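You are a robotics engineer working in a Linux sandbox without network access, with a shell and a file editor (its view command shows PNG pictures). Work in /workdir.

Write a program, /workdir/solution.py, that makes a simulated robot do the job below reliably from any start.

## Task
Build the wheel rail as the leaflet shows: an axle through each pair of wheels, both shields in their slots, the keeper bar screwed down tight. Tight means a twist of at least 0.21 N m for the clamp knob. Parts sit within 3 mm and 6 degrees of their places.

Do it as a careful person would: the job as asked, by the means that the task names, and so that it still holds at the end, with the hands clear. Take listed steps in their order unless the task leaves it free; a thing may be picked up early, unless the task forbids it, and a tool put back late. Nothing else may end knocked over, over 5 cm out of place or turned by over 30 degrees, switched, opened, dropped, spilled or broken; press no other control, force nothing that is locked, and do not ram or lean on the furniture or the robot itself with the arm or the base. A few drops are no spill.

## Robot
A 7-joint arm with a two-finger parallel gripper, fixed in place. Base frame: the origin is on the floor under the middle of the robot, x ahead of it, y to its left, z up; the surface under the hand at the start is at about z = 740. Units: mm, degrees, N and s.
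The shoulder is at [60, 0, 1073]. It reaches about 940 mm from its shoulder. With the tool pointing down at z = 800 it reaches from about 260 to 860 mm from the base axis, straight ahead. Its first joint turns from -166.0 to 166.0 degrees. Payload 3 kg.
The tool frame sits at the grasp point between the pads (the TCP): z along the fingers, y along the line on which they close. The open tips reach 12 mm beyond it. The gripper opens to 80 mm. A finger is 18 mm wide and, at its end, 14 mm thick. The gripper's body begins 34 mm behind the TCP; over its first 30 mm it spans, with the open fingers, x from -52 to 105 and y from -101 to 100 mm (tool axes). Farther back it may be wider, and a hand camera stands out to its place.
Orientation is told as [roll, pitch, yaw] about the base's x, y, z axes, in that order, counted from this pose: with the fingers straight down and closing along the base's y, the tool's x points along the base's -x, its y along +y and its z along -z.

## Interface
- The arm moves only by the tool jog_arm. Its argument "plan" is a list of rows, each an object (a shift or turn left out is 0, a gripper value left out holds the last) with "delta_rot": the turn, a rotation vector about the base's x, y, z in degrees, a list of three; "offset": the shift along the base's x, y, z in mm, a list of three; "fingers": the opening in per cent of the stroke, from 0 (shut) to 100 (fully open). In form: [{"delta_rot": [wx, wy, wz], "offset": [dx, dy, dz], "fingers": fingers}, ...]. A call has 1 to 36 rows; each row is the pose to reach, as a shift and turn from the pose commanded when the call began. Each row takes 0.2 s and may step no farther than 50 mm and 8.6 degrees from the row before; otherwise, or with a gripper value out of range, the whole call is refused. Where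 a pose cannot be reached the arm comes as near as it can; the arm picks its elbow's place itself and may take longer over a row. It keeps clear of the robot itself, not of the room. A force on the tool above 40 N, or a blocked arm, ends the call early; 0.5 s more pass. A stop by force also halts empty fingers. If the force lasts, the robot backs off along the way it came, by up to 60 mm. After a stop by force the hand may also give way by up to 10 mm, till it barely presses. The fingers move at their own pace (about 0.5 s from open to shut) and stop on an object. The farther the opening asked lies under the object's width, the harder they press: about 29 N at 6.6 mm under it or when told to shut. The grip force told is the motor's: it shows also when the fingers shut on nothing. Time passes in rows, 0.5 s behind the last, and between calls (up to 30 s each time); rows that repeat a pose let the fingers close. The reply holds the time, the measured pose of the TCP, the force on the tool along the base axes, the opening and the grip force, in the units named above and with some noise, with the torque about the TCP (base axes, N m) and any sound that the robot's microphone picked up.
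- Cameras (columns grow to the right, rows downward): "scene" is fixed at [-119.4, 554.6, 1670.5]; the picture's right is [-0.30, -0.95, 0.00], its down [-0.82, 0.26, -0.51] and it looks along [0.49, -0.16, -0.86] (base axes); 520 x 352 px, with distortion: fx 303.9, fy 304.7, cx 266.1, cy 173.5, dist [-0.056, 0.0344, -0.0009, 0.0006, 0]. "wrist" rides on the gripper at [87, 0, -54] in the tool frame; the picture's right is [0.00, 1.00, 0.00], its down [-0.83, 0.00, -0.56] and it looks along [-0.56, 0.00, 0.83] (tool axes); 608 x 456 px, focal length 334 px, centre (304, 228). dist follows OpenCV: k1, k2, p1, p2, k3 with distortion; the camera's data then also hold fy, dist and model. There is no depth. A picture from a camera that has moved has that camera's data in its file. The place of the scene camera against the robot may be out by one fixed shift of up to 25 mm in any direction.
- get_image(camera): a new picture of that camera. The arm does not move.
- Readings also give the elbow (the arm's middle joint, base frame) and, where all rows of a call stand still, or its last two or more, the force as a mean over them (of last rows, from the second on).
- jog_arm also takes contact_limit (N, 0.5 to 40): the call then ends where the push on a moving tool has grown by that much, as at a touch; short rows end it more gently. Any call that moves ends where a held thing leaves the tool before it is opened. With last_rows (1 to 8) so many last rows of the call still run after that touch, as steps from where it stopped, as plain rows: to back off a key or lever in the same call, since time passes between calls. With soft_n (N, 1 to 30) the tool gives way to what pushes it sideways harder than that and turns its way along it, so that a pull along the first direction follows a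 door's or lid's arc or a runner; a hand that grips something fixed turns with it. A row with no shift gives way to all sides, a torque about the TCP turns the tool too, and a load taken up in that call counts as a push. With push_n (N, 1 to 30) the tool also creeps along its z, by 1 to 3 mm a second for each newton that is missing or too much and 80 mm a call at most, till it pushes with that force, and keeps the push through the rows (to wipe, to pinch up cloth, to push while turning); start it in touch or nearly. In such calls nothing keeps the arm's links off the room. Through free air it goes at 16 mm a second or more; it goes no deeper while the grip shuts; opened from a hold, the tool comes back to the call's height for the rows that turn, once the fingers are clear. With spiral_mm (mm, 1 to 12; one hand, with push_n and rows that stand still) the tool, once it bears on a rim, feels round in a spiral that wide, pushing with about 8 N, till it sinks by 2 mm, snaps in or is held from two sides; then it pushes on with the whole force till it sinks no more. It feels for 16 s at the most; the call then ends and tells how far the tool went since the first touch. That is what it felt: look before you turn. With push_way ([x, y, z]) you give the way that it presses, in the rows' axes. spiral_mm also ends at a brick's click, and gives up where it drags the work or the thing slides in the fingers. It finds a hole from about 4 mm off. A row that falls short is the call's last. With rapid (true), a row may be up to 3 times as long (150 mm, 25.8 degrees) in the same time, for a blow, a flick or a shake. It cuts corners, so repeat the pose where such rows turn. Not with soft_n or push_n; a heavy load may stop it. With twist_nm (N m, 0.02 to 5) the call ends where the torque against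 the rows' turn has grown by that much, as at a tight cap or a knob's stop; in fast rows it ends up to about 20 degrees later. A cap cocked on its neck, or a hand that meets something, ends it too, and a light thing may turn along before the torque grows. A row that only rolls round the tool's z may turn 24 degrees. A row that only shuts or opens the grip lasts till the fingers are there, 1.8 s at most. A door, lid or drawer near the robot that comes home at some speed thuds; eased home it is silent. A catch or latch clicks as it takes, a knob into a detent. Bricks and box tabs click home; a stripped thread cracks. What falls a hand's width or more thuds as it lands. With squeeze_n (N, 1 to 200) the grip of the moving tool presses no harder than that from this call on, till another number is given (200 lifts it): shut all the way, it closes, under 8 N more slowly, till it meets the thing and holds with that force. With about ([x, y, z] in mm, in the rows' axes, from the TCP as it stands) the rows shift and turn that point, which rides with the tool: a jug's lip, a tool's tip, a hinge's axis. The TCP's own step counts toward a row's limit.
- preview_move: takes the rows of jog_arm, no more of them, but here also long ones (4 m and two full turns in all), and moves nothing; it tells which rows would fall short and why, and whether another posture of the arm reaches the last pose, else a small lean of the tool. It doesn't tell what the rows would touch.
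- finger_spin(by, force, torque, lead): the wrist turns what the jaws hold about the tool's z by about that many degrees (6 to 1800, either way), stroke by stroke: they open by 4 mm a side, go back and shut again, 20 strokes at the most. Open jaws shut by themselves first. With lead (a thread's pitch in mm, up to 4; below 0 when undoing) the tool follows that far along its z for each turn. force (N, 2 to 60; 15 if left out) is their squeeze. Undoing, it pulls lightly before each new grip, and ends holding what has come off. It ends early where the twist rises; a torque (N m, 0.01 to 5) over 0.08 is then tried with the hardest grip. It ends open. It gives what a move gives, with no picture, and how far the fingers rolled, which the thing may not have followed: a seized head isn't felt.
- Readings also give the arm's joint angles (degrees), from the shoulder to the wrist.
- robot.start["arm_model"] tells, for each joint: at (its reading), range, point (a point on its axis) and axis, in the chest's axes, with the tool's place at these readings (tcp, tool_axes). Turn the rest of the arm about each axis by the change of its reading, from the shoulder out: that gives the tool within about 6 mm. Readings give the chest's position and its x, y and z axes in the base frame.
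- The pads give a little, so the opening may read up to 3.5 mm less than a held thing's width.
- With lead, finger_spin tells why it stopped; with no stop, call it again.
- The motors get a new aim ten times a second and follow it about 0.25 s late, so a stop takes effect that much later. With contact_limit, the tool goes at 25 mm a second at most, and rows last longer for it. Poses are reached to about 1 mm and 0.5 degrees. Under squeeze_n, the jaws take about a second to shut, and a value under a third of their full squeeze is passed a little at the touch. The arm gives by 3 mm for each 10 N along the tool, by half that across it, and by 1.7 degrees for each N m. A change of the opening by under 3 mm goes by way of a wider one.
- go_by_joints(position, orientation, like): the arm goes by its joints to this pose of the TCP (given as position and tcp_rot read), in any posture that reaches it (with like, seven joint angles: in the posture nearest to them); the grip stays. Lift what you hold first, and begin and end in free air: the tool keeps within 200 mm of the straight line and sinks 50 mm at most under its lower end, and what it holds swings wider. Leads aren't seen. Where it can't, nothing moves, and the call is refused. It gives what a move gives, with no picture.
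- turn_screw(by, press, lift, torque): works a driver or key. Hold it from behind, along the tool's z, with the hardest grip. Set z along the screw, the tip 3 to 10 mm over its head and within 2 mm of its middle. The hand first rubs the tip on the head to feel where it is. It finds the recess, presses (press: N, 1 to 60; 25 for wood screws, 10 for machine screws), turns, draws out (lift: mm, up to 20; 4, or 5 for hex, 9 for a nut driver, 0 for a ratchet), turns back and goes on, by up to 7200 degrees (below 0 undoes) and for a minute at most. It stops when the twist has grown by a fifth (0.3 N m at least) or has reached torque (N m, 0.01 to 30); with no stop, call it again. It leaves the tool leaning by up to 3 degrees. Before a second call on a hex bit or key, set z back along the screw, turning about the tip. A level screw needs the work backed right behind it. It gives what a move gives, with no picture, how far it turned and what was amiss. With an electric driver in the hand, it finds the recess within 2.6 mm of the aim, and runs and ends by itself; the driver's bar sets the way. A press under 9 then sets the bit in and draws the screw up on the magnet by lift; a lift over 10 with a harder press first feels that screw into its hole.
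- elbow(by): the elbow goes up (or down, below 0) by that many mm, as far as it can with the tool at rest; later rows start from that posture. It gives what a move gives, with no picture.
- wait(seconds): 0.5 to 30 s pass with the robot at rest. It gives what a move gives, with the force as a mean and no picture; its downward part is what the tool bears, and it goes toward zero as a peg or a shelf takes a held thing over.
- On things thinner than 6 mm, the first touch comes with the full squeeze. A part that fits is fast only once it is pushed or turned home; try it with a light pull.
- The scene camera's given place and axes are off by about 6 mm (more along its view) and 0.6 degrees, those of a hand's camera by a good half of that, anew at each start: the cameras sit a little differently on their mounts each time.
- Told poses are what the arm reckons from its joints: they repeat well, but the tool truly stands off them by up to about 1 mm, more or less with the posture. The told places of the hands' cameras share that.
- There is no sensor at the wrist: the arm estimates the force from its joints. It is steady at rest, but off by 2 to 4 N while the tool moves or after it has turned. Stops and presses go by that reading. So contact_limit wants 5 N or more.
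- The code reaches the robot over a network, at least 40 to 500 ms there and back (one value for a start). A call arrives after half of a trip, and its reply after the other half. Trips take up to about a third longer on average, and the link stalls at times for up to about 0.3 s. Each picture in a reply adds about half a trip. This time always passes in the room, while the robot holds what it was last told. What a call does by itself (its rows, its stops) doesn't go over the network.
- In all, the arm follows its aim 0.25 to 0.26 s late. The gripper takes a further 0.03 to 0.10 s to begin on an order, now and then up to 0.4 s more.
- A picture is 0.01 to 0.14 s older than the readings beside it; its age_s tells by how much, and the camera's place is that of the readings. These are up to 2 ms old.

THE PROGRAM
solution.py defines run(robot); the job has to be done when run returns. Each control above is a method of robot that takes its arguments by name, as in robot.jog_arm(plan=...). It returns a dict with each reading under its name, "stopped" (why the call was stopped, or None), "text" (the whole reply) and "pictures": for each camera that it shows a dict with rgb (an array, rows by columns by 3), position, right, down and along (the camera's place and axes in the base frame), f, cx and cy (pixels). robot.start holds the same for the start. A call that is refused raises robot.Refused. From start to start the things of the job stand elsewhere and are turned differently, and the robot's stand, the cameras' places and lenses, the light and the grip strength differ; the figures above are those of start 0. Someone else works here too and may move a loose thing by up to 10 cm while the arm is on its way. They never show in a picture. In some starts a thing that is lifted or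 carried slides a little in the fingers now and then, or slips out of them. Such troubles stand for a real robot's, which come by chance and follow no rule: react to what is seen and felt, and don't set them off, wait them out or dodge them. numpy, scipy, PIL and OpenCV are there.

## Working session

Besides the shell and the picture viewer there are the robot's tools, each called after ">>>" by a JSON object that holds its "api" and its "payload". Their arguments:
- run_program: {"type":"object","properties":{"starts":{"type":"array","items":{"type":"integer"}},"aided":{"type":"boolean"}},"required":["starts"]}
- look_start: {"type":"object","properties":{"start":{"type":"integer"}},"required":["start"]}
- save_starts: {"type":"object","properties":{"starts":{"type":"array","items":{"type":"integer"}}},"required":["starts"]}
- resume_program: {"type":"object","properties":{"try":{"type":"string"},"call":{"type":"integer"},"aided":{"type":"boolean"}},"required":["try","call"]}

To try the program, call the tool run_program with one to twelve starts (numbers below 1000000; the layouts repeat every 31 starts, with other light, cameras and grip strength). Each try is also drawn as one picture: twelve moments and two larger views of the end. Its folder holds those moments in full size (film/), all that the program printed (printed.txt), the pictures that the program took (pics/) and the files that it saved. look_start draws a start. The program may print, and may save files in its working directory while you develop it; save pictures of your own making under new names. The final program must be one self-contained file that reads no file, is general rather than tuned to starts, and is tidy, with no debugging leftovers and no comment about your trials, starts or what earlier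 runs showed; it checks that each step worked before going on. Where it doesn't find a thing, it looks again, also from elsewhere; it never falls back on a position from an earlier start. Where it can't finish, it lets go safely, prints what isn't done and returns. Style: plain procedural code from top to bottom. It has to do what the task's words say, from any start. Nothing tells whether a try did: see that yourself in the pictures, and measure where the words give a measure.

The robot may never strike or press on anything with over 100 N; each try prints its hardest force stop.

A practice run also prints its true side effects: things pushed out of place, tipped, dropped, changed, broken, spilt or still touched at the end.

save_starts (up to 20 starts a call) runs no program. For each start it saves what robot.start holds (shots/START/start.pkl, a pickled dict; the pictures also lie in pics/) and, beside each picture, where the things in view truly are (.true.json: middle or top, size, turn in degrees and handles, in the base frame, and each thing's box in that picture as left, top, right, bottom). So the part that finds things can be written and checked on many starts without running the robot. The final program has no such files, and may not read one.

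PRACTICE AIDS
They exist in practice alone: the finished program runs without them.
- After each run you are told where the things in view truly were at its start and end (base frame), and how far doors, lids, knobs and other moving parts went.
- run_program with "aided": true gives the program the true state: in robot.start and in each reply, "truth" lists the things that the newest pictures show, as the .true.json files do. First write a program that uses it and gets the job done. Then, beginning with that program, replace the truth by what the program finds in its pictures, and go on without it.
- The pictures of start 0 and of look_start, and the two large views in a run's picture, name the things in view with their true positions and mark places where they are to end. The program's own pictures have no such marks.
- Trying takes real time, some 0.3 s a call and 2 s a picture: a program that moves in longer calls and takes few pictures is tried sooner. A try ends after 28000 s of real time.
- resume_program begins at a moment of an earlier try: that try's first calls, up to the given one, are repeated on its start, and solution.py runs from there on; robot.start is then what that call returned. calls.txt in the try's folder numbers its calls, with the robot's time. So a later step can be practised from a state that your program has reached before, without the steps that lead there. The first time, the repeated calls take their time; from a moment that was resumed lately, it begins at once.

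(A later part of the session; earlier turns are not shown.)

View /workdir/view/a.png

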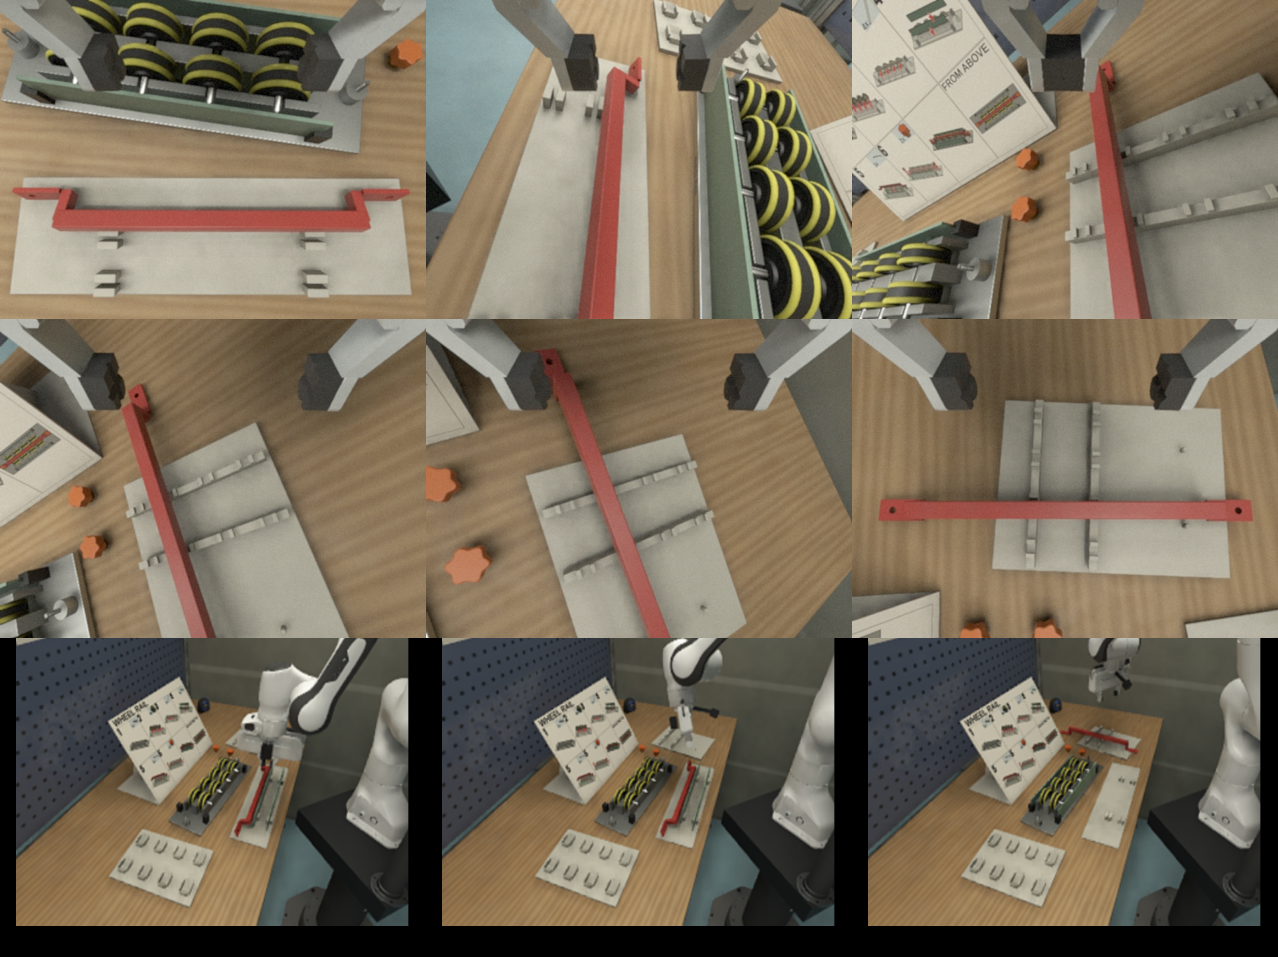

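```bash
cd /workdir; wc -l src/*.py; cat src/c_motion.py
```

```text
  234 src/a_shapes.py
  389 src/b_vision.py
  286 src/c_motion.py
  317 src/d_find.py
  686 src/e_work.py
   31 src/z_dev.py
 1943 total

# ---------------------------------------------------------------- where the hand can be

DOWN = np.diag([-1.0, 1.0, -1.0, 1.0])
SHOULDER = np.array([60.0, 0.0, 1073.0])
UPPER_ARM, FOREARM = 326.6, 392.8
WRIST_RANGE = (-105, 195)
CARRY_Z = 882


class Trouble(Exception):
    """A step did not go as it should."""


class Blocked(Trouble):
    """A part cannot be had for now."""


def tool_pose(radius, bearing, z, roll, lean_x, lean_y):
    """The tool's pose from its place, roll and lean, counted round the shoulder."""
    upright = pose(radius, 0, z, roll) @ DOWN
    return pose(*SHOULDER[:2], yaw=bearing) @ moved(upright, 0, (lean_x, lean_y, 0))


def tool_numbers(tool):
    """The reverse of tool_pose."""
    bearing = heading(tool[:3, 3] - SHOULDER)
    local = inv(pose(*SHOULDER[:2], yaw=bearing)) @ tool @ DOWN
    axis = np.cross(UP, local[:3, 2])
    lean = axis / (norm(axis) + 1e-12) * np.degrees(np.arctan2(norm(axis), local[2, 2]))
    middle = np.mean(WRIST_RANGE)
    roll = middle + wrap(heading(turn(-lean) @ local[:3, 0]) - middle)
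    return np.array([local[0, 3], bearing, local[2, 3], roll, lean[0], lean[1]])


def distance_out(place):
    return norm((place[:3, 3] - SHOULDER)[:2])


def within_reach(tool):
    """Whether the arm's length and its last two joints allow the pose, with the elbow up."""
    axis = tool[:3, 2]
    last_joint = tool[:3, 3] - 207 * axis - SHOULDER
    across = last_joint - last_joint @ axis * axis
    wrist = last_joint - 88 * across / norm(across)
    stretch, out = norm(wrist), norm(wrist[:2])
    if not (218 < stretch < 714 and norm(last_joint[:2]) > 230):
        return False
    at_wrist = np.degrees(np.arccos((FOREARM ** 2 + stretch ** 2 - UPPER_ARM ** 2) / (2 * FOREARM * stretch)))
    forearm = pose(yaw=heading(wrist), pitch=at_wrist + 12 - heading((out, wrist[2])))[:3, 0]
    bend = heading((forearm @ axis, forearm @ across / norm(across)))
    missed = any(norm((goal - tool)[:3, 3]) < 60 and norm(turn_between(goal, tool)) < 15 for goal in STATE['missed'])
    roll_left = np.ptp(WRIST_RANGE) / 2 - abs(tool_numbers(tool)[3] - np.mean(WRIST_RANGE))
    return bend > -25 and roll_left > max(0, -1.5 * bend) and not missed


def held():
    return [thing for thing in THINGS if thing['on'] is TOOL]


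def too_near(body, other, margin):
    for (shape, place), (other_shape, other_place) in ((body, other), (other, body)):
        points = apply(inv(other_place) @ place, shape['edges'][:, 0])
        points = points[((points > other_shape['low'] - margin) & (points < other_shape['high'] + margin)).all(axis=1)]
        if len(points) and depth_outside(other_shape, points).min() < margin:
            return True
    return False


def bounds(body):
    shape, place = body
    corners = apply(place, shape['box'])
    return corners.min(axis=0), corners.max(axis=0)


def lowest_point(movers):
    return min(apply(place, shape['edges'][:, 0])[:, 2].min() for shape, place in movers)


def all_clear(movers, without, margin):
    """Whether the bodies keep the margin from all known things but those left out."""
    boxes = [bounds(mover) for mover in movers]
    for body in bodies(without=without):
        low, high = bounds(body)
        for mover, (mover_low, mover_high) in zip(movers, boxes):
            if (mover_low < high + margin).all() and (low < mover_high + margin).all():
                if too_near(mover, body, margin):
                    return False
    return True


def floor_under(place):
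    """The height of the bench, or of the board on it, under the place."""
    spot = np.array([[*place[:2, 3], STATE['bench'] + 1]])
    return STATE['bench'] + max([0] + [top for kind, top in BOARD_TOPS.items() if known(the(kind))
                                       and depth_outside(SHAPES[kind], apply(inv(where(the(kind))), spot)) < 0])


def over_bench(tool, margin=15):
    """Whether the hand and the wrist keep inside the bench's ends, where a wall may stand."""
    local = inv(STATE['bench middle']) @ tool
    hand = abs(apply(local, SHAPES['hand']['edges'][:, 0])[:, 0]).max()
    wrist = abs(apply(local, (0, 0, -230))[0]) + 115
    return max(hand, wrist) + margin < STATE['bench size'][0] / 2


def hand_fits(tool, opening, without=(), margin=0.3):
    hand = finger_bodies(tool, opening) + [(SHAPES['hand'], tool)]
    return (within_reach(tool) and over_bench(tool) and lowest_point(hand) > STATE['bench']
            and all_clear(hand, held() + list(without), margin))


# ---------------------------------------------------------------- moving

def note(reply):
    roll, pitch, yaw = reply['tcp_rot']
    TOOL['pose'] = pose(*reply['position'], yaw, pitch, roll) @ DOWN
    STATE['reply'], STATE['opening'] = reply, reply['opening']


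def follow(path, openings=None, **options):
    """Runs through the poses, one a row. Returns False where a touch that was asked for ends it."""
    openings = openings or [None] * len(path)
    for first in range(0, len(path), 36):
        rows = []
        for goal, opening in zip(path[first:first + 36], openings[first:]):
            rows.append({'offset': (goal - STATE['aim'])[:3, 3].tolist(),
                         'delta_rot': turn_between(STATE['aim'], goal).tolist()})
            if opening is not None:
                rows[-1]['fingers'] = min(100.0, opening / 0.8)
        note(STATE['robot'].jog_arm(plan=rows, **options))
        stopped = STATE['reply']['stopped']
        if stopped and 'left the tool' in stopped:
            note(STATE['robot'].wait(seconds=0.5))
            STATE['aim'] = TOOL['pose']
            if not held():
                return follow(path[first:], openings[first:], **options)
        reached = TOOL['pose']
        miss, miss_turn = (reached - goal)[:3, 3], turn_between(goal, reached)
        trace(len(rows), options, miss, miss_turn)  #DEV
        astray = goal is not STATE['aim'] and (norm(miss) > 6 or norm(miss_turn) > 4)
        drift = 0 if 'contact_limit' in options else 0.3
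        STATE['aim'] = reached if stopped or astray and drift else moved(goal, drift * miss, drift * miss_turn)
        for part in held():
            if STATE['opening'] < part['width'] / 3:
                set_place(part, where(part), None)
                lose(part)
                raise Trouble(f"the {part['kind']} has slipped out of the fingers")
        if stopped or astray:
            if 'contact_limit' in options:
                return False
            STATE['mishaps'] += 1
            STATE['missed'] += [] if stopped else [goal]
            raise Blocked(f"a move fell short ({stopped or 'out of reach'})")
    return True


def line(start, goal, step):
    shift, rotation = (goal - start)[:3, 3], turn_between(start, goal)
    count = int(max(norm(shift) / step, norm(rotation) / 7.5)) + 1
    return [moved(start, shift * k / count, rotation * k / count) for k in range(1, count + 1)]


def move(goal, step=30):
    follow(line(STATE['aim'], goal, step) + [goal])


def feel(goal, force=7, step=4):
    """Goes slowly to the goal. Returns False where the tool meets something first."""
    return follow(line(STATE['aim'], goal, step), contact_limit=force)


def set_fingers(opening, **options):
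    follow([STATE['aim']] * 2, [opening] * 2, **options)


def raised(tool, z=CARRY_Z):
    return moved(tool, UP * max(0, z - tool[2, 3]))


def straighten_arm():
    """Brings the elbow back over the arm where it has wandered aside."""
    if abs(STATE['reply']['joint angles'][2]) > 40:
        move(raised(STATE['aim'], 950))
        reply, (_, bearing, _, roll, _, _) = STATE['reply'], tool_numbers(TOOL['pose'])
        with suppress(STATE['robot'].Refused):
            note(STATE['robot'].go_by_joints(position=reply['position'], orientation=reply['tcp_rot'],
                                             like=[bearing, 0, 0, 130, 0, 40, -roll]))
            STATE['aim'] = TOOL['pose']
        log('straightened', reply['joint angles'], STATE['reply']['joint angles'])  #DEV


def arc(start, end, drawn_in):
    """Poses a row apart on a way round the shoulder, drawn in by so much at its middle."""
    a, b = tool_numbers(start), tool_numbers(end)
    wound = -STATE['reply']['joint angles'][6]
    a[3] = wound + wrap(a[3] - wound)
    count = int(max(abs(b - a)[3] / 16, drawn_in / 20)) + 1
    while True:
        way = [tool_pose(*(a + (b - a) * t - [drawn_in * np.sin(np.pi * t), 0, 0, 0, 0, 0]))
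               for t in np.linspace(0, 1, count + 1)]
        longest = max(max(norm((q - p)[:3, 3]) / 45, norm(turn_between(p, q)) / 8) for p, q in zip(way, way[1:]))
        if longest < 1:
            return way
        count = int(count * longest) + 1


def travel(goal, opening=None):
    """Goes up, round the shoulder and down to the goal, drawing in to pass what stands in the way."""
    if not held() and STATE['reply']['grip_force'] > 5 and STATE['opening'] > 2:
        set_fingers(STATE['opening'] + 6)
    straighten_arm()
    start, end = raised(STATE['aim']), raised(goal)
    ways = []
    for drawn_in in (0, 60, 130, 220):
        way = arc(start, end, drawn_in)
        ways.append((sum(not hand_fits(step, 80, margin=10) for step in way[2:-2]) / len(way), way))
        if not ways[-1][0]:
            break
    way = min(ways, key=lambda choice: choice[0])[1]
    log('    . ways', np.array([w[0] for w in ways])) if ways[0][0] else 0  #DEV
    path = line(STATE['aim'], start, 30) + way[1:] + line(end, goal, 30) + [goal]
    rising = len(line(STATE['aim'], start, 30))
    follow(path, [None] * rising + [None if held() else opening] * (len(path) - rising))


def approach(goal, opening):
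    """Goes straight to a goal close by, else from above."""
    close_by = norm((goal - STATE['aim'])[:3, 3]) < 45 and norm(turn_between(STATE['aim'], goal)) < 45
    if close_by and STATE['reply']['grip_force'] < 5:
        move(goal)
    else:
        travel(moved(goal, UP * 22), opening)
        if not feel(goal, 9):
            raise Trouble('the fingers met something on the way down')


def snap():
    """A new view from the wrist camera."""
    picture = STATE['robot'].get_image(camera='wrist')['pictures']['wrist']
    tool = TOOL['pose'].copy()
    tool[:3, :3] = camera_axes(picture) @ STATE['told mount'][:3, :3].T
    keep(tool)  #DEV
    return make_view(picture, tool, STATE['opening'])


def camera_axes(picture):
    return Rotation.from_matrix(np.array([picture['right'], picture['down'], picture['along']]).T).as_matrix()


def viewpoints(place, across, height):
    """The tool's poses for a picture of the place that the arm can take, those from straight above first."""
    bearing = heading(place[:3, 3] - SHOULDER)
    for aside, (pitch, back) in product((0, 20, -20, 35, -35), (
            (26, 0), (26, -60), (15, 50), (0, 120), (-15, 200), (26, 90), (35, -110), (0, 220), (-15, 300))):
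        eye = pose(*place[:2, 3], STATE['bench'], bearing, roll=aside) @ pose(-back, 0, height, across, pitch) @ DOWN
        tool = eye @ pose(*-STATE['mount'][:3, 3])
        if hand_fits(tool, 80, margin=8):
            yield tool


def look_from(tool):
    if tool is None:
        raise Blocked('a place to look at is out of reach')
    travel(tool, 80)
    return snap()


def look_down_on(thing, height=255):
    """A picture from above, with a long thing's length across it."""
    place = where(thing)
    across = wrap(heading(place[:3, 0]) + 90 - heading(place[:3, 3] - SHOULDER), 180)
    return look_from(next(viewpoints(place, across * (thing['kind'] in ('frame', 'shield', 'keeper')), height), None))


def look_around(place):
    """Pictures of the place from three points that lie well out of line, and else as near to it as may be."""
    def merit(tools):
        eyes = np.array([(tool @ STATE['mount'] - place)[:3, 3] * [1, 1, 0] for tool in tools])
        sides = eyes - np.roll(eyes, 1, axis=0)
        out_of_line = norm(np.cross(sides[0], sides[1])) / norm(sides, axis=1).max()
        return min(out_of_line, 105) - norm(eyes) / 6

    tools = list(viewpoints(place, 0, STATE['chance'].uniform(250, 280)))
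    tools = max(combinations(tools, 3), key=merit, default=tools)
    return [look_from(tool) for tool in sorted(tools, key=lambda tool: tool_numbers(tool)[1])]
```

```bash
cd /workdir; cat src/a_shapes.py
```

```text
"""Builds the wheel rail: wheels, axles, shields, keeper bar and clamp knobs, in that order.

Every thing is a set of convex solids. They serve to measure it by its edges in the wrist
camera's pictures, to tell what hides what, and to keep the hand clear of it.
Units are mm, degrees and N; poses are 4 x 4 matrices.
"""
from contextlib import suppress
from itertools import combinations, islice, product

import cv2
import numpy as np
from numpy.linalg import inv, norm
from scipy.ndimage import map_coordinates, maximum_filter1d
from scipy.spatial import ConvexHull
from scipy.spatial.transform import Rotation

BENCH_Z = 740.0
BOARD_TOPS = {'frame': 12, 'wheel tray': 8, 'axle board': 8.3, 'shield tray': 5.2}
SIDES = (-1, 1)
ONE_COLOURED = ('axle', 'shield', 'keeper', 'knob')
UP = np.array([0.0, 0.0, 1.0])


# ---------------------------------------------------------------- poses

def pose(x=0.0, y=0.0, z=0.0, yaw=0.0, pitch=0.0, roll=0.0):
    m = np.eye(4)
    m[:3, :3] = Rotation.from_euler('xyz', [roll, pitch, yaw], degrees=True).as_matrix()
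    m[:3, 3] = x, y, z
    return m


def turn(vector):
    return Rotation.from_rotvec(vector, degrees=True).as_matrix()


def turn_between(a, b):
    """The rotation vector that takes pose a to pose b."""
    return Rotation.from_matrix(b[:3, :3] @ a[:3, :3].T).as_rotvec(degrees=True)


def moved(m, shift, rotation=(0, 0, 0)):
    """The pose shifted, and turned about its own origin."""
    out = m.copy()
    out[:3, :3] = turn(rotation) @ m[:3, :3]
    out[:3, 3] += shift
    return out


def apply(m, points):
    return np.asarray(points, float) @ m[:3, :3].T + m[:3, 3]


def heading(vector):
    return np.degrees(np.arctan2(vector[1], vector[0]))


def tilt(m):
    """The angle between the pose's z and the vertical."""
    return np.degrees(np.arccos(np.clip(m[2, 2], -1, 1)))


def wrap(angle, period=360):
    return (angle + period / 2) % period - period / 2


# ---------------------------------------------------------------- shapes

def grid(xs, ys, zs):
    """All combinations of the coordinates; two of each give a box."""
    return np.array(list(product(*map(np.atleast_1d, (xs, ys, zs)))), float)


def both(value):
    return -value, value


def lathe(axis, profile, centre=(0, 0, 0), count=24):
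    """Rings about a coordinate axis, one for each (place on the axis, radius)."""
    a = np.arange(count) * 2 * np.pi / count
    rings = np.vstack([np.c_[np.full(count, h), r * np.cos(a), r * np.sin(a)] for h, r in profile])
    return np.roll(rings, axis, axis=1) + centre


def border(xs, ys, z, step=45):
    """Points along the sides of a level rectangle."""
    along = [np.linspace(a, b, int((b - a) / step) + 2) for a, b in (xs, ys)]
    return np.vstack([grid(along[0], ys, z), grid(xs, along[1][1:-1], z)])


def depth_outside(shape, points):
    """How far each point lies outside the shape (below 0: inside)."""
    sides = points @ shape['planes'][:, :3].T + shape['planes'][:, 3]
    return np.maximum.reduceat(sides, shape['firsts'], axis=1).min(axis=1)


def make_shape(solids, marks=(), step=1.5):
    """Face planes and edge points of convex solids; marks are (colour, points) to know it by."""
    planes, edges = [], []
    for corners in solids:
        hull = ConvexHull(corners)
        planes.append(np.unique(hull.equations.round(5), axis=0))
        for face, k in product(range(len(hull.simplices)), range(3)):
            other = hull.neighbors[face, k]
            left, right = hull.equations[[face, other], :3]
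            if other > face and left @ right < 0.9999:
                a, b = corners[hull.simplices[face, [k - 1, k - 2]]]
                length = norm(b - a)
                count = max(1, int(length / step))
                points = a + np.outer((np.arange(count) + 0.5) / count, b - a)
                edges.append(np.c_[points, np.tile(np.r_[(b - a) / length, left, right], (count, 1))])
    corners = np.vstack(solids)
    shape = {'planes': np.vstack(planes), 'firsts': np.cumsum([0] + [len(p) for p in planes[:-1]]),
             'low': corners.min(axis=0), 'high': corners.max(axis=0), 'marks': marks}
    shape['box'] = grid(*zip(shape['low'], shape['high']))
    edges = np.vstack(edges).reshape(-1, 4, 3)
    point, _, left, right = edges.transpose(1, 0, 2)
    in_the_open = np.minimum(depth_outside(shape, point + 0.1 * left), depth_outside(shape, point + 0.1 * right))
    on_a_flat = depth_outside(shape, point + 0.3 * (left + right)) > 0
    shape['edges'] = edges[(in_the_open > 0) | ~on_a_flat & (depth_outside(shape, point) > -0.05)]
    return shape


def board_marks(xs, ys, z):
    inner, outer = np.array([8, -8]), np.array([-10, 10])
    return [('grey', border(xs + inner, ys + inner, z)), ('wood', border(xs + outer, ys + outer, z))]


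STATIONS = (-96, -32, 32, 96)
STUD_X = 178


def frame_shape():
    solids = [grid(both(195), both(61.5), (0, 12))]
    ends = [(-134, -134)] + [(x + s * 4.2, x + s * 5.3) for x in STATIONS for s in SIDES] + [(134, 134)]
    for ys in (both(8.9), (30.7, 38.4), (-38.4, -30.7)):
        solids.append(grid(both(134), ys, (12, 40.4)))
        for (low_a, top_a), (low_b, top_b) in zip(ends[::2], ends[1::2]):
            solids.append(np.vstack([grid((low_a, low_b), ys, 40.4), grid((top_a, top_b), ys, 49)]))
    post = (((134, 143.2), (42.8, 47.9)), ((134, 143.2), (53.25, 58.4)), ((143.2, 150.8), (42.8, 58.4)))
    solids += [grid(xs, ys, (12, 40.4)) * mirror for xs, ys in post for mirror in grid(SIDES, SIDES, 1)]
    for x in both(STUD_X):
        solids += [lathe(2, ((12, 11), (28.7, 11)), (x, 0, 0)), lathe(2, ((28.7, 2.9), (44.5, 2.9)), (x, 0, 0))]
    posts = grid((-147, -142, -137, 137, 142, 147), (-55, -46, 46, 55), 36)
    return make_shape(solids, board_marks(both(195), both(61.5), 12.1) + [('black', posts)])


def wheel_shape():
    rim = np.array([(4.9, 26.8), (6.2, 27.8), (7.5, 27.9), (8.8, 27.5), (9.7, 26.8), (10, 25.2)])
    solids = [lathe(1, rim * [s, 1], count=48) for s in SIDES] + [lathe(1, ((-4.9, 26.75), (4.9, 26.75)), count=48)]
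    return make_shape(solids, [('yellow', lathe(1, ((-7.5, 28), (7.5, 28))))])


WHEEL_SLOTS = grid(both(44), (-93, -31, 31, 93), 39.3)


def wheel_tray_shape():
    solids = [grid(both(85), both(120), (0, 8))]
    for slot, s in product(WHEEL_SLOTS * [1, 1, 0], SIDES):
        solids.append(grid(both(15), (10.7 * s, 14.7 * s), (8, 20)) + slot)
        solids.append(np.vstack([grid((3 * s, 21 * s), both(10), 8), grid(21 * s, both(10), 18.5)]) + slot)
    return make_shape(solids, board_marks(both(85), both(120), 8.1))


AXLE_SLOTS = grid((-66, -22, 22, 66), 0, 26.3)


def axle_shape():
    return make_shape([lathe(0, ((-46, 2.2), (-42, 4), (42, 4), (46, 2.2)))],
                      [('shiny', grid(np.linspace(-42, 42, 8), 0, 0))], step=0.8)


def axle_board_shape():
    solids = [grid(both(90), (-170, 70), (0, 8.3))] + [grid(both(85), (26 * s, 34 * s), (8.3, 22.4)) for s in SIDES]
    for x, mirror in product(AXLE_SLOTS[:, 0], grid(SIDES, SIDES, 1)):
        solids.append(grid((4.5, 8.3), (26, 34), (22.4, 27)) * mirror + [x, 0, 0])
    return make_shape(solids, board_marks(both(90), (-170, 70), 8.4) + [
        ('plain', grid((-65, 0, 65), (-145, -80), 8.4))])


SHIELD_SLOTS = grid(0, both(21), 28.3)


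def shield_shape():
    return make_shape([grid(both(141.7), both(1.9), both(23))],
                      [('green', grid(np.linspace(-136, 136, 18), 0, (-10, 6, 22)))])


def shield_tray_shape():
    solids = [grid(both(200), (-35, 81), (0, 5.2))]
    for y, mirror in product(SHIELD_SLOTS[:, 1], grid(SIDES, SIDES, 1)):
        solids.append(grid((90, 109.5), (2.6, 9.6), (5.2, 21.2)) * mirror + [0, y, 0])
    return make_shape(solids, board_marks(both(200), (-35, 81), 5.3))


def keeper_shape():
    solids = [grid(both(144), both(7.7), (21.8, 37.7))]
    for s in SIDES:
        solids += [grid((136 * s, 146.5 * s), both(7.7), (0, 30)), grid((146.5 * s, 192 * s), both(10.9), (0, 4.5)),
                   lathe(2, ((3, 3.7), (4.65, 3.7)), (STUD_X * s, 0, 0))]
    inside = np.vstack([grid(np.linspace(-140, 140, 15), both(3), 35), grid((-187, -163, 163, 187), both(6), 2.5)])
    return make_shape(solids, [('red', inside)])


def knob_shape():
    outline = ((14.6, 0.4), (13.9, 1.9), (10.2, 5.6))
    lobe = np.vstack([grid(x, both(y), (10.4, 23.1)) for x, y in outline])
    solids = [apply(pose(yaw=yaw), lobe) for yaw in range(0, 360, 60)]
    solids += [lathe(2, ((10.4, 12.1), (23.1, 12.1))), lathe(2, ((0, 7.8), (10.4, 7.8)))]
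    return make_shape(solids, [('orange', lathe(2, ((12, 4), (20, 9.5)), count=6))], step=0.8)


def leaflet_shape():
    """The leaflet on its stand, from the middle of its lower edge."""
    along = np.linspace(-208, 208, 12)
    return make_shape([np.vstack([grid(both(216), 0, (0, 4)), grid(both(216), 180, (0, 272))])], [
        ('grey', grid(along, 8, 16)), ('grey', grid(along, 56, 88)),
        ('wood', grid(along, -8, 0)), ('wood', grid(both(226), (0, 10, 20), 0))], step=4)


SHAPES = {
    'frame': frame_shape(), 'wheel': wheel_shape(), 'wheel tray': wheel_tray_shape(), 'axle': axle_shape(),
    'axle board': axle_board_shape(), 'shield': shield_shape(), 'shield tray': shield_tray_shape(),
    'keeper': keeper_shape(), 'knob': knob_shape(), 'leaflet': leaflet_shape(),
    'finger': make_shape([grid(both(9), (0, 14), (-8, 11.7)),
                          np.vstack([grid(both(9), (0, 14.5), -8), grid(both(10.5), (0, 26), (-26, -34))])], step=3),
    'open pads': make_shape([grid(both(8.8), ys, (-6.2, 8.75)) * [1, s, 1]
                             for ys in ((40.1, 49.3), (49.32, 54.2)) for s in SIDES]),
    'hand': make_shape([np.vstack([grid(both(18), both(98), -36), grid(both(26), both(102), -50),
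                                   grid(both(33), both(102), -100)]),
                        np.vstack([grid((0, 88), both(30), -48), grid((0, 125), both(30), (-80, -100))]),
                        grid((-52, 0), both(40), (-100, -45)), lathe(2, ((-290, 60), (-100, 60)), count=8)], step=8),
}
```

```bash
cd /workdir; cat src/d_find.py
```

```text
# ---------------------------------------------------------------- finding everything

# Stops from which to look over the bench: distance, bearing and sideways lean.
SURVEYS = (((450, 0, 0), (630, -32, -12), (630, -12, 0), (630, 12, 0), (630, 34, 12)),
           ((640, 55, 8), (660, 28, 0), (560, 0, 0), (660, -25, 0), (560, -42, -10), (430, -40, -8), (430, 50, 8)))
OUT_OF_SIGHT = pose(z=5000)
# The turn after which a thing looks the same again, where that is not half a turn.
YAW_SPANS = {'axle board': 360, 'shield tray': 360, 'knob': 1}
# For each part: the rack on which it can stand ready, and its slots there.
RACKS = {'wheel': ('wheel tray', [pose(*slot) for slot in WHEEL_SLOTS]),
         'axle': ('axle board', [pose(*slot, yaw=90) for slot in AXLE_SLOTS]),
         'shield': ('shield tray', [pose(*slot) for slot in SHIELD_SLOTS]),
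         'keeper': ('shield tray', [pose(0, y, 5.2) for y in (65, 20, -18)]),
         'knob': ('shield tray', [pose(x, 55, 5.2) for x in (-140, 0, 140)])}
# How a part can rest on something flat: upright, or on one of its sides.
LIES = pose(), pose(roll=90), pose(pitch=90)
# Places on the frame where a fallen part comes to rest and is hard to make out.
NOOKS = {'axle': [pose(x, y, 53, yaw=90) for x in (-64, 0, 64) for y in (-20, 0, 20)]}
# Changes of pose that leave most of a part's outline where it was.
LOOK_ALIKES = {'knob': [pose(yaw=20), pose(yaw=-20)], 'axle': [pose(x) for x in (3, -3, 6, -6)],
               'shield': [pose(x) for x in (6, -6, 12, -12, 18, -18, 24, -24)]}
# How far a part may be from its seat, along the seat's axes, and yet be in it or on its way in.
PLAY = {'wheel': (4, 5, 4), 'axle': (60, 3, 3), 'shield': (3, 3, 3), 'keeper': (3, 3, 3), 'knob': (3, 3, 8)}


def begin(robot):
    THINGS.clear()
    note(robot.start)
    wrist, scene = (robot.start['pictures'][name] for name in ('wrist', 'scene'))
    eye = pose(*wrist['position'])
    eye[:3, :3] = camera_axes(wrist)
    mount = inv(TOOL['pose']) @ eye
    spot = np.add(scene['position'], np.multiply(scene['along'], (BENCH_Z - scene['position'][2]) / scene['along'][2]))
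    STATE.update({'robot': robot, 'aim': TOOL['pose'], 'told mount': mount, 'mount': mount,
                  'bench': BENCH_Z, 'bench middle': pose(*spot), 'bench size': (np.inf, np.inf),
                  'bearing': heading(spot - SHOULDER), 'mishaps': 0, 'missed': [],
                  'chance': np.random.default_rng(0)})


def survey(stops):
    views = []
    for radius, bearing, lean in stops:
        tool = tool_pose(radius, STATE['bearing'] + bearing, 1100, 0, lean, 20)
        if over_bench(tool):
            travel(tool, 80)
            views.append(snap())
            views[-1]['fingers'] += bodies(held())
    return views


def marks_of(thing):
    """The thing's own marks, and some on top of each part that it bears."""
    marks = list(SHAPES[thing['kind']]['marks'])
    for part in THINGS:
        if part['on'] is thing and not part['lost']:
            for colour, points in SHAPES[part['kind']]['marks']:
                top = points[points[:, 2] > points[:, 2].max() - 2]
                marks.append((colour, apply(part['pose'], top[::len(top) // 10 + 1]) - 3 * UP))
    return [(colour, np.c_[points[:, :2], 4 * np.round(points[:, 2] / 4)]) for colour, points in marks]


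def locate(thing, views):
    """Looks for a lost thing in the views, where it was last seen and wherever its colours show."""
    kind = thing['kind']
    alike = tuple(BOARD_TOPS) if kind == 'leaflet' else ('leaflet', kind)
    yaws = STATE['bearing'] - 180 + np.arange(0, YAW_SPANS.get(kind, 180), 3)
    height = -SHAPES[kind]['low'][2]
    guesses, fits = [thing['pose']], []
    for score, place in likely_places(marks_of(thing), views, bodies(things(*alike)), STATE['bench'] + height, yaws):
        if score > 0.5:
            if kind in GRIPS:
                place[2, 3] = floor_under(place) + height
            guesses.append(place)
    thing['lost'] = False
    for thing['pose'] in guesses:
        share = fit(thing, views, level(8, 30 if kind == 'knob' else 4))
        colour = colour_share(thing, views)
        if share > 0.3 and colour > 0.5:
            fits.append((share + colour, thing['pose']))
        log('locate', kind, share, colour, where(thing))  #DEV
    thing.update({'lost': not fits, 'least share': 0.3})
    thing['pose'] = max(fits, key=lambda result: result[0], default=(0, guesses[0]))[1]


def righted(kind, place):
    """Of the poses in which a part fills the same room, the most upright one."""
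    up = place[2, :3]
    if kind == 'wheel':
        return place @ pose(pitch=heading(up[[2, 0]]))
    if kind == 'axle':
        return place @ pose(roll=-heading(up[[2, 1]]))
    return place @ pose(roll=180) if kind == 'shield' and up[2] < 0 else place


def any_way(kind, shift):
    """The spread for a part that may lie in any way: so much at each of its ends."""
    half = (SHAPES[kind]['high'] - SHAPES[kind]['low']) / 2
    return np.r_[[shift] * 3, np.degrees(shift / np.sqrt(half @ half - half ** 2)).clip(0, 15)]


def free_slots(part):
    """The slots of the part's rack that no other part takes up, the nearest first."""
    rack, slots = RACKS[part['kind']]
    others = [inv(where(the(rack))) @ where(other) for other in things(part['kind'])
              if other is not part and known(other)]
    slots = [slot for slot in slots if all(norm((other - slot)[:3, 3]) > 25 for other in others)]
    return sorted(slots, key=lambda slot: distance_out(where(the(rack)) @ slot))


def laid_down(kind, place, lie):
    """The pose of a part that lies in that way on what is under the place, and its spread."""
    height, up = floor_under(place) - lowest_point([(SHAPES[kind], lie)]), abs(lie[2, :3])
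    spread = any_way(kind, 2.5 if kind == 'axle' else 8) * np.r_[1 - up, up].clip(0.05)
    return pose(*place[:2, 3], height, heading(place[:3, 0])) @ lie, spread


def can_rest(part):
    """Whether the part, where it is taken to be, neither floats nor sticks in something."""
    body = bodies([part])
    gap = lowest_point(body) - STATE['bench']
    return gap > -3 and all_clear(body, [part], -2.5) and (gap < 4 or not all_clear(body, [part], 4))


def sits_in(part, seat, play=3.0):
    """Whether the part's ends and top are within the play of where the seat would have them."""
    size = SHAPES[part['kind']]['high'] * [part['kind'] != 'knob', 0, 1]
    points = grid(both(size[0]), 0, (0, size[2]))
    return any((abs(apply(inv(way) @ where(part), points) - points) < play).all() for way in ways_round(seat))


def with_boss(place, views):
    """Of a knob's two poses with the head there, the one whose boss shows more brass, else the upright one."""
    def brass(way):
        points = apply(way, lathe(2, [(3, 5)], count=6))
        return 2 * way[2, 2] + sum(coloured(view, 'brass', points[in_sight(view, points, [])]).sum() for view in views)

    return max(place, place @ pose(z=33.5, roll=180), key=brass)


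def locate_fallen(part, views, seats):
    """Looks for a part that may lie in any way, or in one of the seats. Returns whether two views show it."""
    kind, last = part['kind'], where(part)
    part['lost'] = True
    guesses = [place for score, place in likely_poses(kind, views) if score > 0.25]
    if kind == 'knob':
        guesses += [pose(*apply(place, 17 * UP) - 17 * UP) for place in guesses[:1]]
        guesses = [with_boss(place, views) @ pose(yaw=yaw) for place in guesses for yaw in (0, 20, 40)]
    nooks = [where(the('frame')) @ nook for nook in NOOKS.get(kind, [])]
    starts = [(place, any_way(kind, 5)) for place in guesses + seats + nooks + [last]]
    starts += [(place, any_way(kind, 2)) for place in guesses[:2]]
    starts += [laid_down(kind, place, lie) for place, lie in product(guesses[:2], LIES[:2])]
    part.update({'lost': False, 'on': None})
    fits = []
    for part['pose'], first in starts:
        for spread in (first, (20, 0.1, 0.1, 0.01, 0.01, 0.01), 0.4 * first):
            share = fit(part, views, spread, part['pose'][:3, :3])
        part['pose'] = righted(kind, part['pose'])
        seated = any(sits_in(part, seat, PLAY[kind]) for seat in seats)
        trust = 1 if seated or can_rest(part) else 0 if kind == 'axle' else 0.63
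        score = trust * share * np.sqrt(colour_share(part, views))
        shown = sorted(len(visible_edges(part, view)[0]) for view in views)[-2]
        if score > 0.45 and shown > 15:
            fits.append((score, part['pose']))
        log('fallen', kind, share, colour_share(part, views), shown, seated or can_rest(part), part['pose'])  #DEV
    part.update({'pose': max(fits, key=lambda result: result[0], default=(0, last))[1], 'lost': not fits})
    return known(part)


def seek_near(part, place, seats):
    """Looks round the place for a lost part. Returns the views."""
    rack = the(RACKS[part['kind']][0])
    views = look_around(place)
    for thing in filter(known, things(*BOARD_TOPS, 'keeper')):
        if not thing['placed'] and sum(len(visible_edges(thing, view)[0]) for view in views) > 500:
            measure(thing, views, level(5, 2))
    slots = free_slots(part)
    seats = seats + [where(rack) @ slot for slot in slots]
    if len(views) > 1 and locate_fallen(part, views, seats) and norm((where(part) - place)[:2, 3]) > 60:
        views += look_around(where(part))
        locate_fallen(part, views, seats)
    for slot in slots:
        if known(part) and sits_in(part, where(rack) @ slot, (12, 3, 3)):
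            along = (inv(where(rack) @ slot) @ where(part))[0, 3]
            part.update({'on': rack, 'pose': slot @ pose(x=along), 'fallen': False})
    return views


def seek(part, seats):
    """Looks for a part that has fallen or been moved: round its last place, then all over the bench.
    Returns the views that show it."""
    kind, views, tried = part['kind'], [], []
    lose(part)
    for stops in ((), (), SURVEYS[0], (), (), SURVEYS[1], (), (), ()):
        views += survey(stops)
        for score, place in likely_poses(kind, views, tried) if views else [(1, where(part))]:
            on_bench = (2 * abs(inv(STATE['bench middle']) @ place)[:2, 3] < STATE['bench size']).all()
            if score > 0.25 and 200 < distance_out(place) < 920 and (on_bench or not views):
                tried.append(place)
                close = seek_near(part, place, seats)
                if known(part):
                    log('sought', kind, part['fallen'], where(part))  #DEV
                    return close
                views += close
                break
    raise Blocked(f'the {kind} is nowhere to be seen')


def find(needed, views=()):
    """Finds lost things that stand upright, looking from more and more places till the needed ones are known."""
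    views, standing = list(views), [thing for thing in THINGS if not thing['on'] and not thing['fallen']]
    for stops in SURVEYS[bool(views):] + ((),):
        for thing in standing:
            if thing['lost'] and views:
                locate(thing, views)
        missing = [thing['kind'] for thing in needed if not known(thing)]
        if not missing:
            return views
        for thing in standing:
            thing['lost'] |= not views
        views += survey(stops)
    raise Trouble(f'the {missing[0]} is nowhere to be seen')


def map_bench(views):
    """Notes the bench's ends, and bare spots on it: their x and y, and the room round them."""
    wood = np.uint8(plan_map(views, [uncovered(view, []) for view in views], 'wood', BENCH_Z) > 0.45)
    cells = grid(CELL_XS, CELL_YS, 0).reshape(*wood.shape, 3)
    top = cells[cv2.morphologyEx(wood, cv2.MORPH_OPEN, np.ones((9, 9))) > 0]
    middle, (length, width), yaw = cv2.minAreaRect(np.float32(top[:, :2]))
    STATE['bench middle'] = pose(*middle, yaw=yaw + 90 * (width > length))
    STATE['bench size'], STATE['wood'] = (max(length, width), min(length, width)), wood
    room = CELL * cv2.distanceTransform(wood, cv2.DIST_L2, 3)
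    STATE['bare spots'] = np.dstack([cells[..., :2], room])[::7, ::7][room[::7, ::7] > 30]
    log('bench', STATE['bench middle'], STATE['bench size'], len(STATE['bare spots']))  #DEV


def place_camera(views):
    """Measures the camera's place on the hand by the open fingers' dark pads, which stay put in all views."""
    views = [dict(view, tool=np.eye(4), fingers=[]) for view in views]
    pads, axes = {'kind': 'open pads', 'pose': np.eye(4), 'on': None}, STATE['mount'][:3, :3]
    steps = [norm(cv2.morphologyEx(view['tones'], cv2.MORPH_GRADIENT, np.ones((3, 3))), axis=2) for view in views]
    steady = np.log(np.percentile(steps, 25, axis=0) + 5)
    light = np.log(np.median([view['rgb'].mean(axis=2) for view in views], axis=0) + 8)
    shifts = grid(np.arange(-13, 13, 0.5), np.arange(-13, 13, 0.5), np.arange(-18, 18)) @ axes.T

    def mean_at(image, points):
        return np.mean([map_coordinates(image, project(views[0], shifts + point)[0].T[::-1], order=0, mode='nearest')
                        for point in points], axis=0)

    metal, rubber = (grid(8.8, np.outer(SIDES, ys).ravel(), (-5, -1, 3, 8)) for ys in ((50.3, 53), (45.5, 48.3)))
    scores = mean_at(steady, visible_edges(pads, views[0])[0][::2]) + mean_at(light, metal) - mean_at(light, rubber)
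    pads['pose'] = pose(*shifts[scores.argmax()])
    log('blobs', inv(STATE['told mount']) @ inv(pads['pose']) @ STATE['mount'])  #DEV
    for spread in (1.5, 0.8):
        share = fit(pads, views, np.array([0.5, 0.5, 1, 0.001, 0.001, 0.4]) * spread, axes)
        STATE['mount'], pads['pose'] = inv(pads['pose']) @ STATE['mount'], np.eye(4)
        log('pads', share, inv(STATE['told mount']) @ STATE['mount'])  #DEV
    if share < 0.25:
        raise Trouble('the camera does not show the fingers')


def aim_camera():
    """Measures the frame from several sides, and with it how the camera is turned on the hand."""
    frame = the('frame')
    views = [look_down_on(frame, 275)]
    fit(frame, views, level(8, 2))
    for x, y, z, yaw, pitch in ((-70, -20, 135, 25, 0), (90, -30, 120, 90, -15), (60, 0, 135, 180, 0)):
        tool = where(frame) @ pose(x, y, z, yaw, pitch) @ DOWN
        if hand_fits(tool, 80, margin=5):
            travel(tool)
            views.append(snap())
    for scale in (1, 0.4):
        share = fit(frame, views, level(3 * scale, scale, 2 * scale, 0.03),
                    mount_spread=np.array([0.2, 0.2, 0.2, 1, 1, 1]) * scale)
        log('calibrate', share, where(frame), inv(STATE['told mount']) @ STATE['mount'])  #DEV
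    if share < 0.35:
        raise Trouble('the frame does not show where it was seen')
    STATE['bench'] = where(frame)[2, 3]


def find_everything():
    """Looks over the bench, calibrates the wrist camera, and finds the frame, the racks and the loose parts."""
    for kind in ('frame', 'wheel tray', 'axle board', 'shield tray', 'leaflet', 'keeper', 'knob', 'knob'):
        add_thing(kind, OUT_OF_SIGHT)
    for kind in ('wheel', 'axle', 'shield'):
        for slot in RACKS[kind][1]:
            add_thing(kind, slot, the(RACKS[kind][0]))
    views = survey(SURVEYS[0])
    balance_colours(views)
    place_camera(views)
    map_bench(views)
    views = find(things(*BOARD_TOPS), views)
    aim_camera()
    for thing in THINGS:
        if known(thing) and not thing['on'] and thing['kind'] != 'frame':
            thing['pose'][2, 3] += STATE['bench'] - BENCH_Z
            loose = thing['kind'] in GRIPS
            fit(thing, views, level(8, 30 if thing['kind'] == 'knob' else 2, 7 if loose else 0.01))


def look_alikes(thing):
    return [thing['pose'] @ change for change in [pose()] + LOOK_ALIKES.get(thing['kind'], [])]


def measure(thing, views, spread):
    """Measures the thing anew; where it doesn't show, it counts as lost."""
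    before = where(thing)
    share = best_fit(thing, look_alikes(thing), views, spread, before[:3, :3])
    log('measure', thing['kind'], share, colour_share(thing, views), inv(before) @ where(thing))  #DEV
    grey = thing['kind'] in (*BOARD_TOPS, 'axle')
    if share < thing['least share'] or not grey and colour_share(thing, views) < 0.3:
        set_place(thing, before, thing['on'])
        lose(thing)
        raise Trouble(f"the {thing['kind']} is not where it should be")
    thing['least share'] = np.clip(0.62 * share, 0.3, 0.45) if thing['kind'] in BOARD_TOPS else 0.3
```

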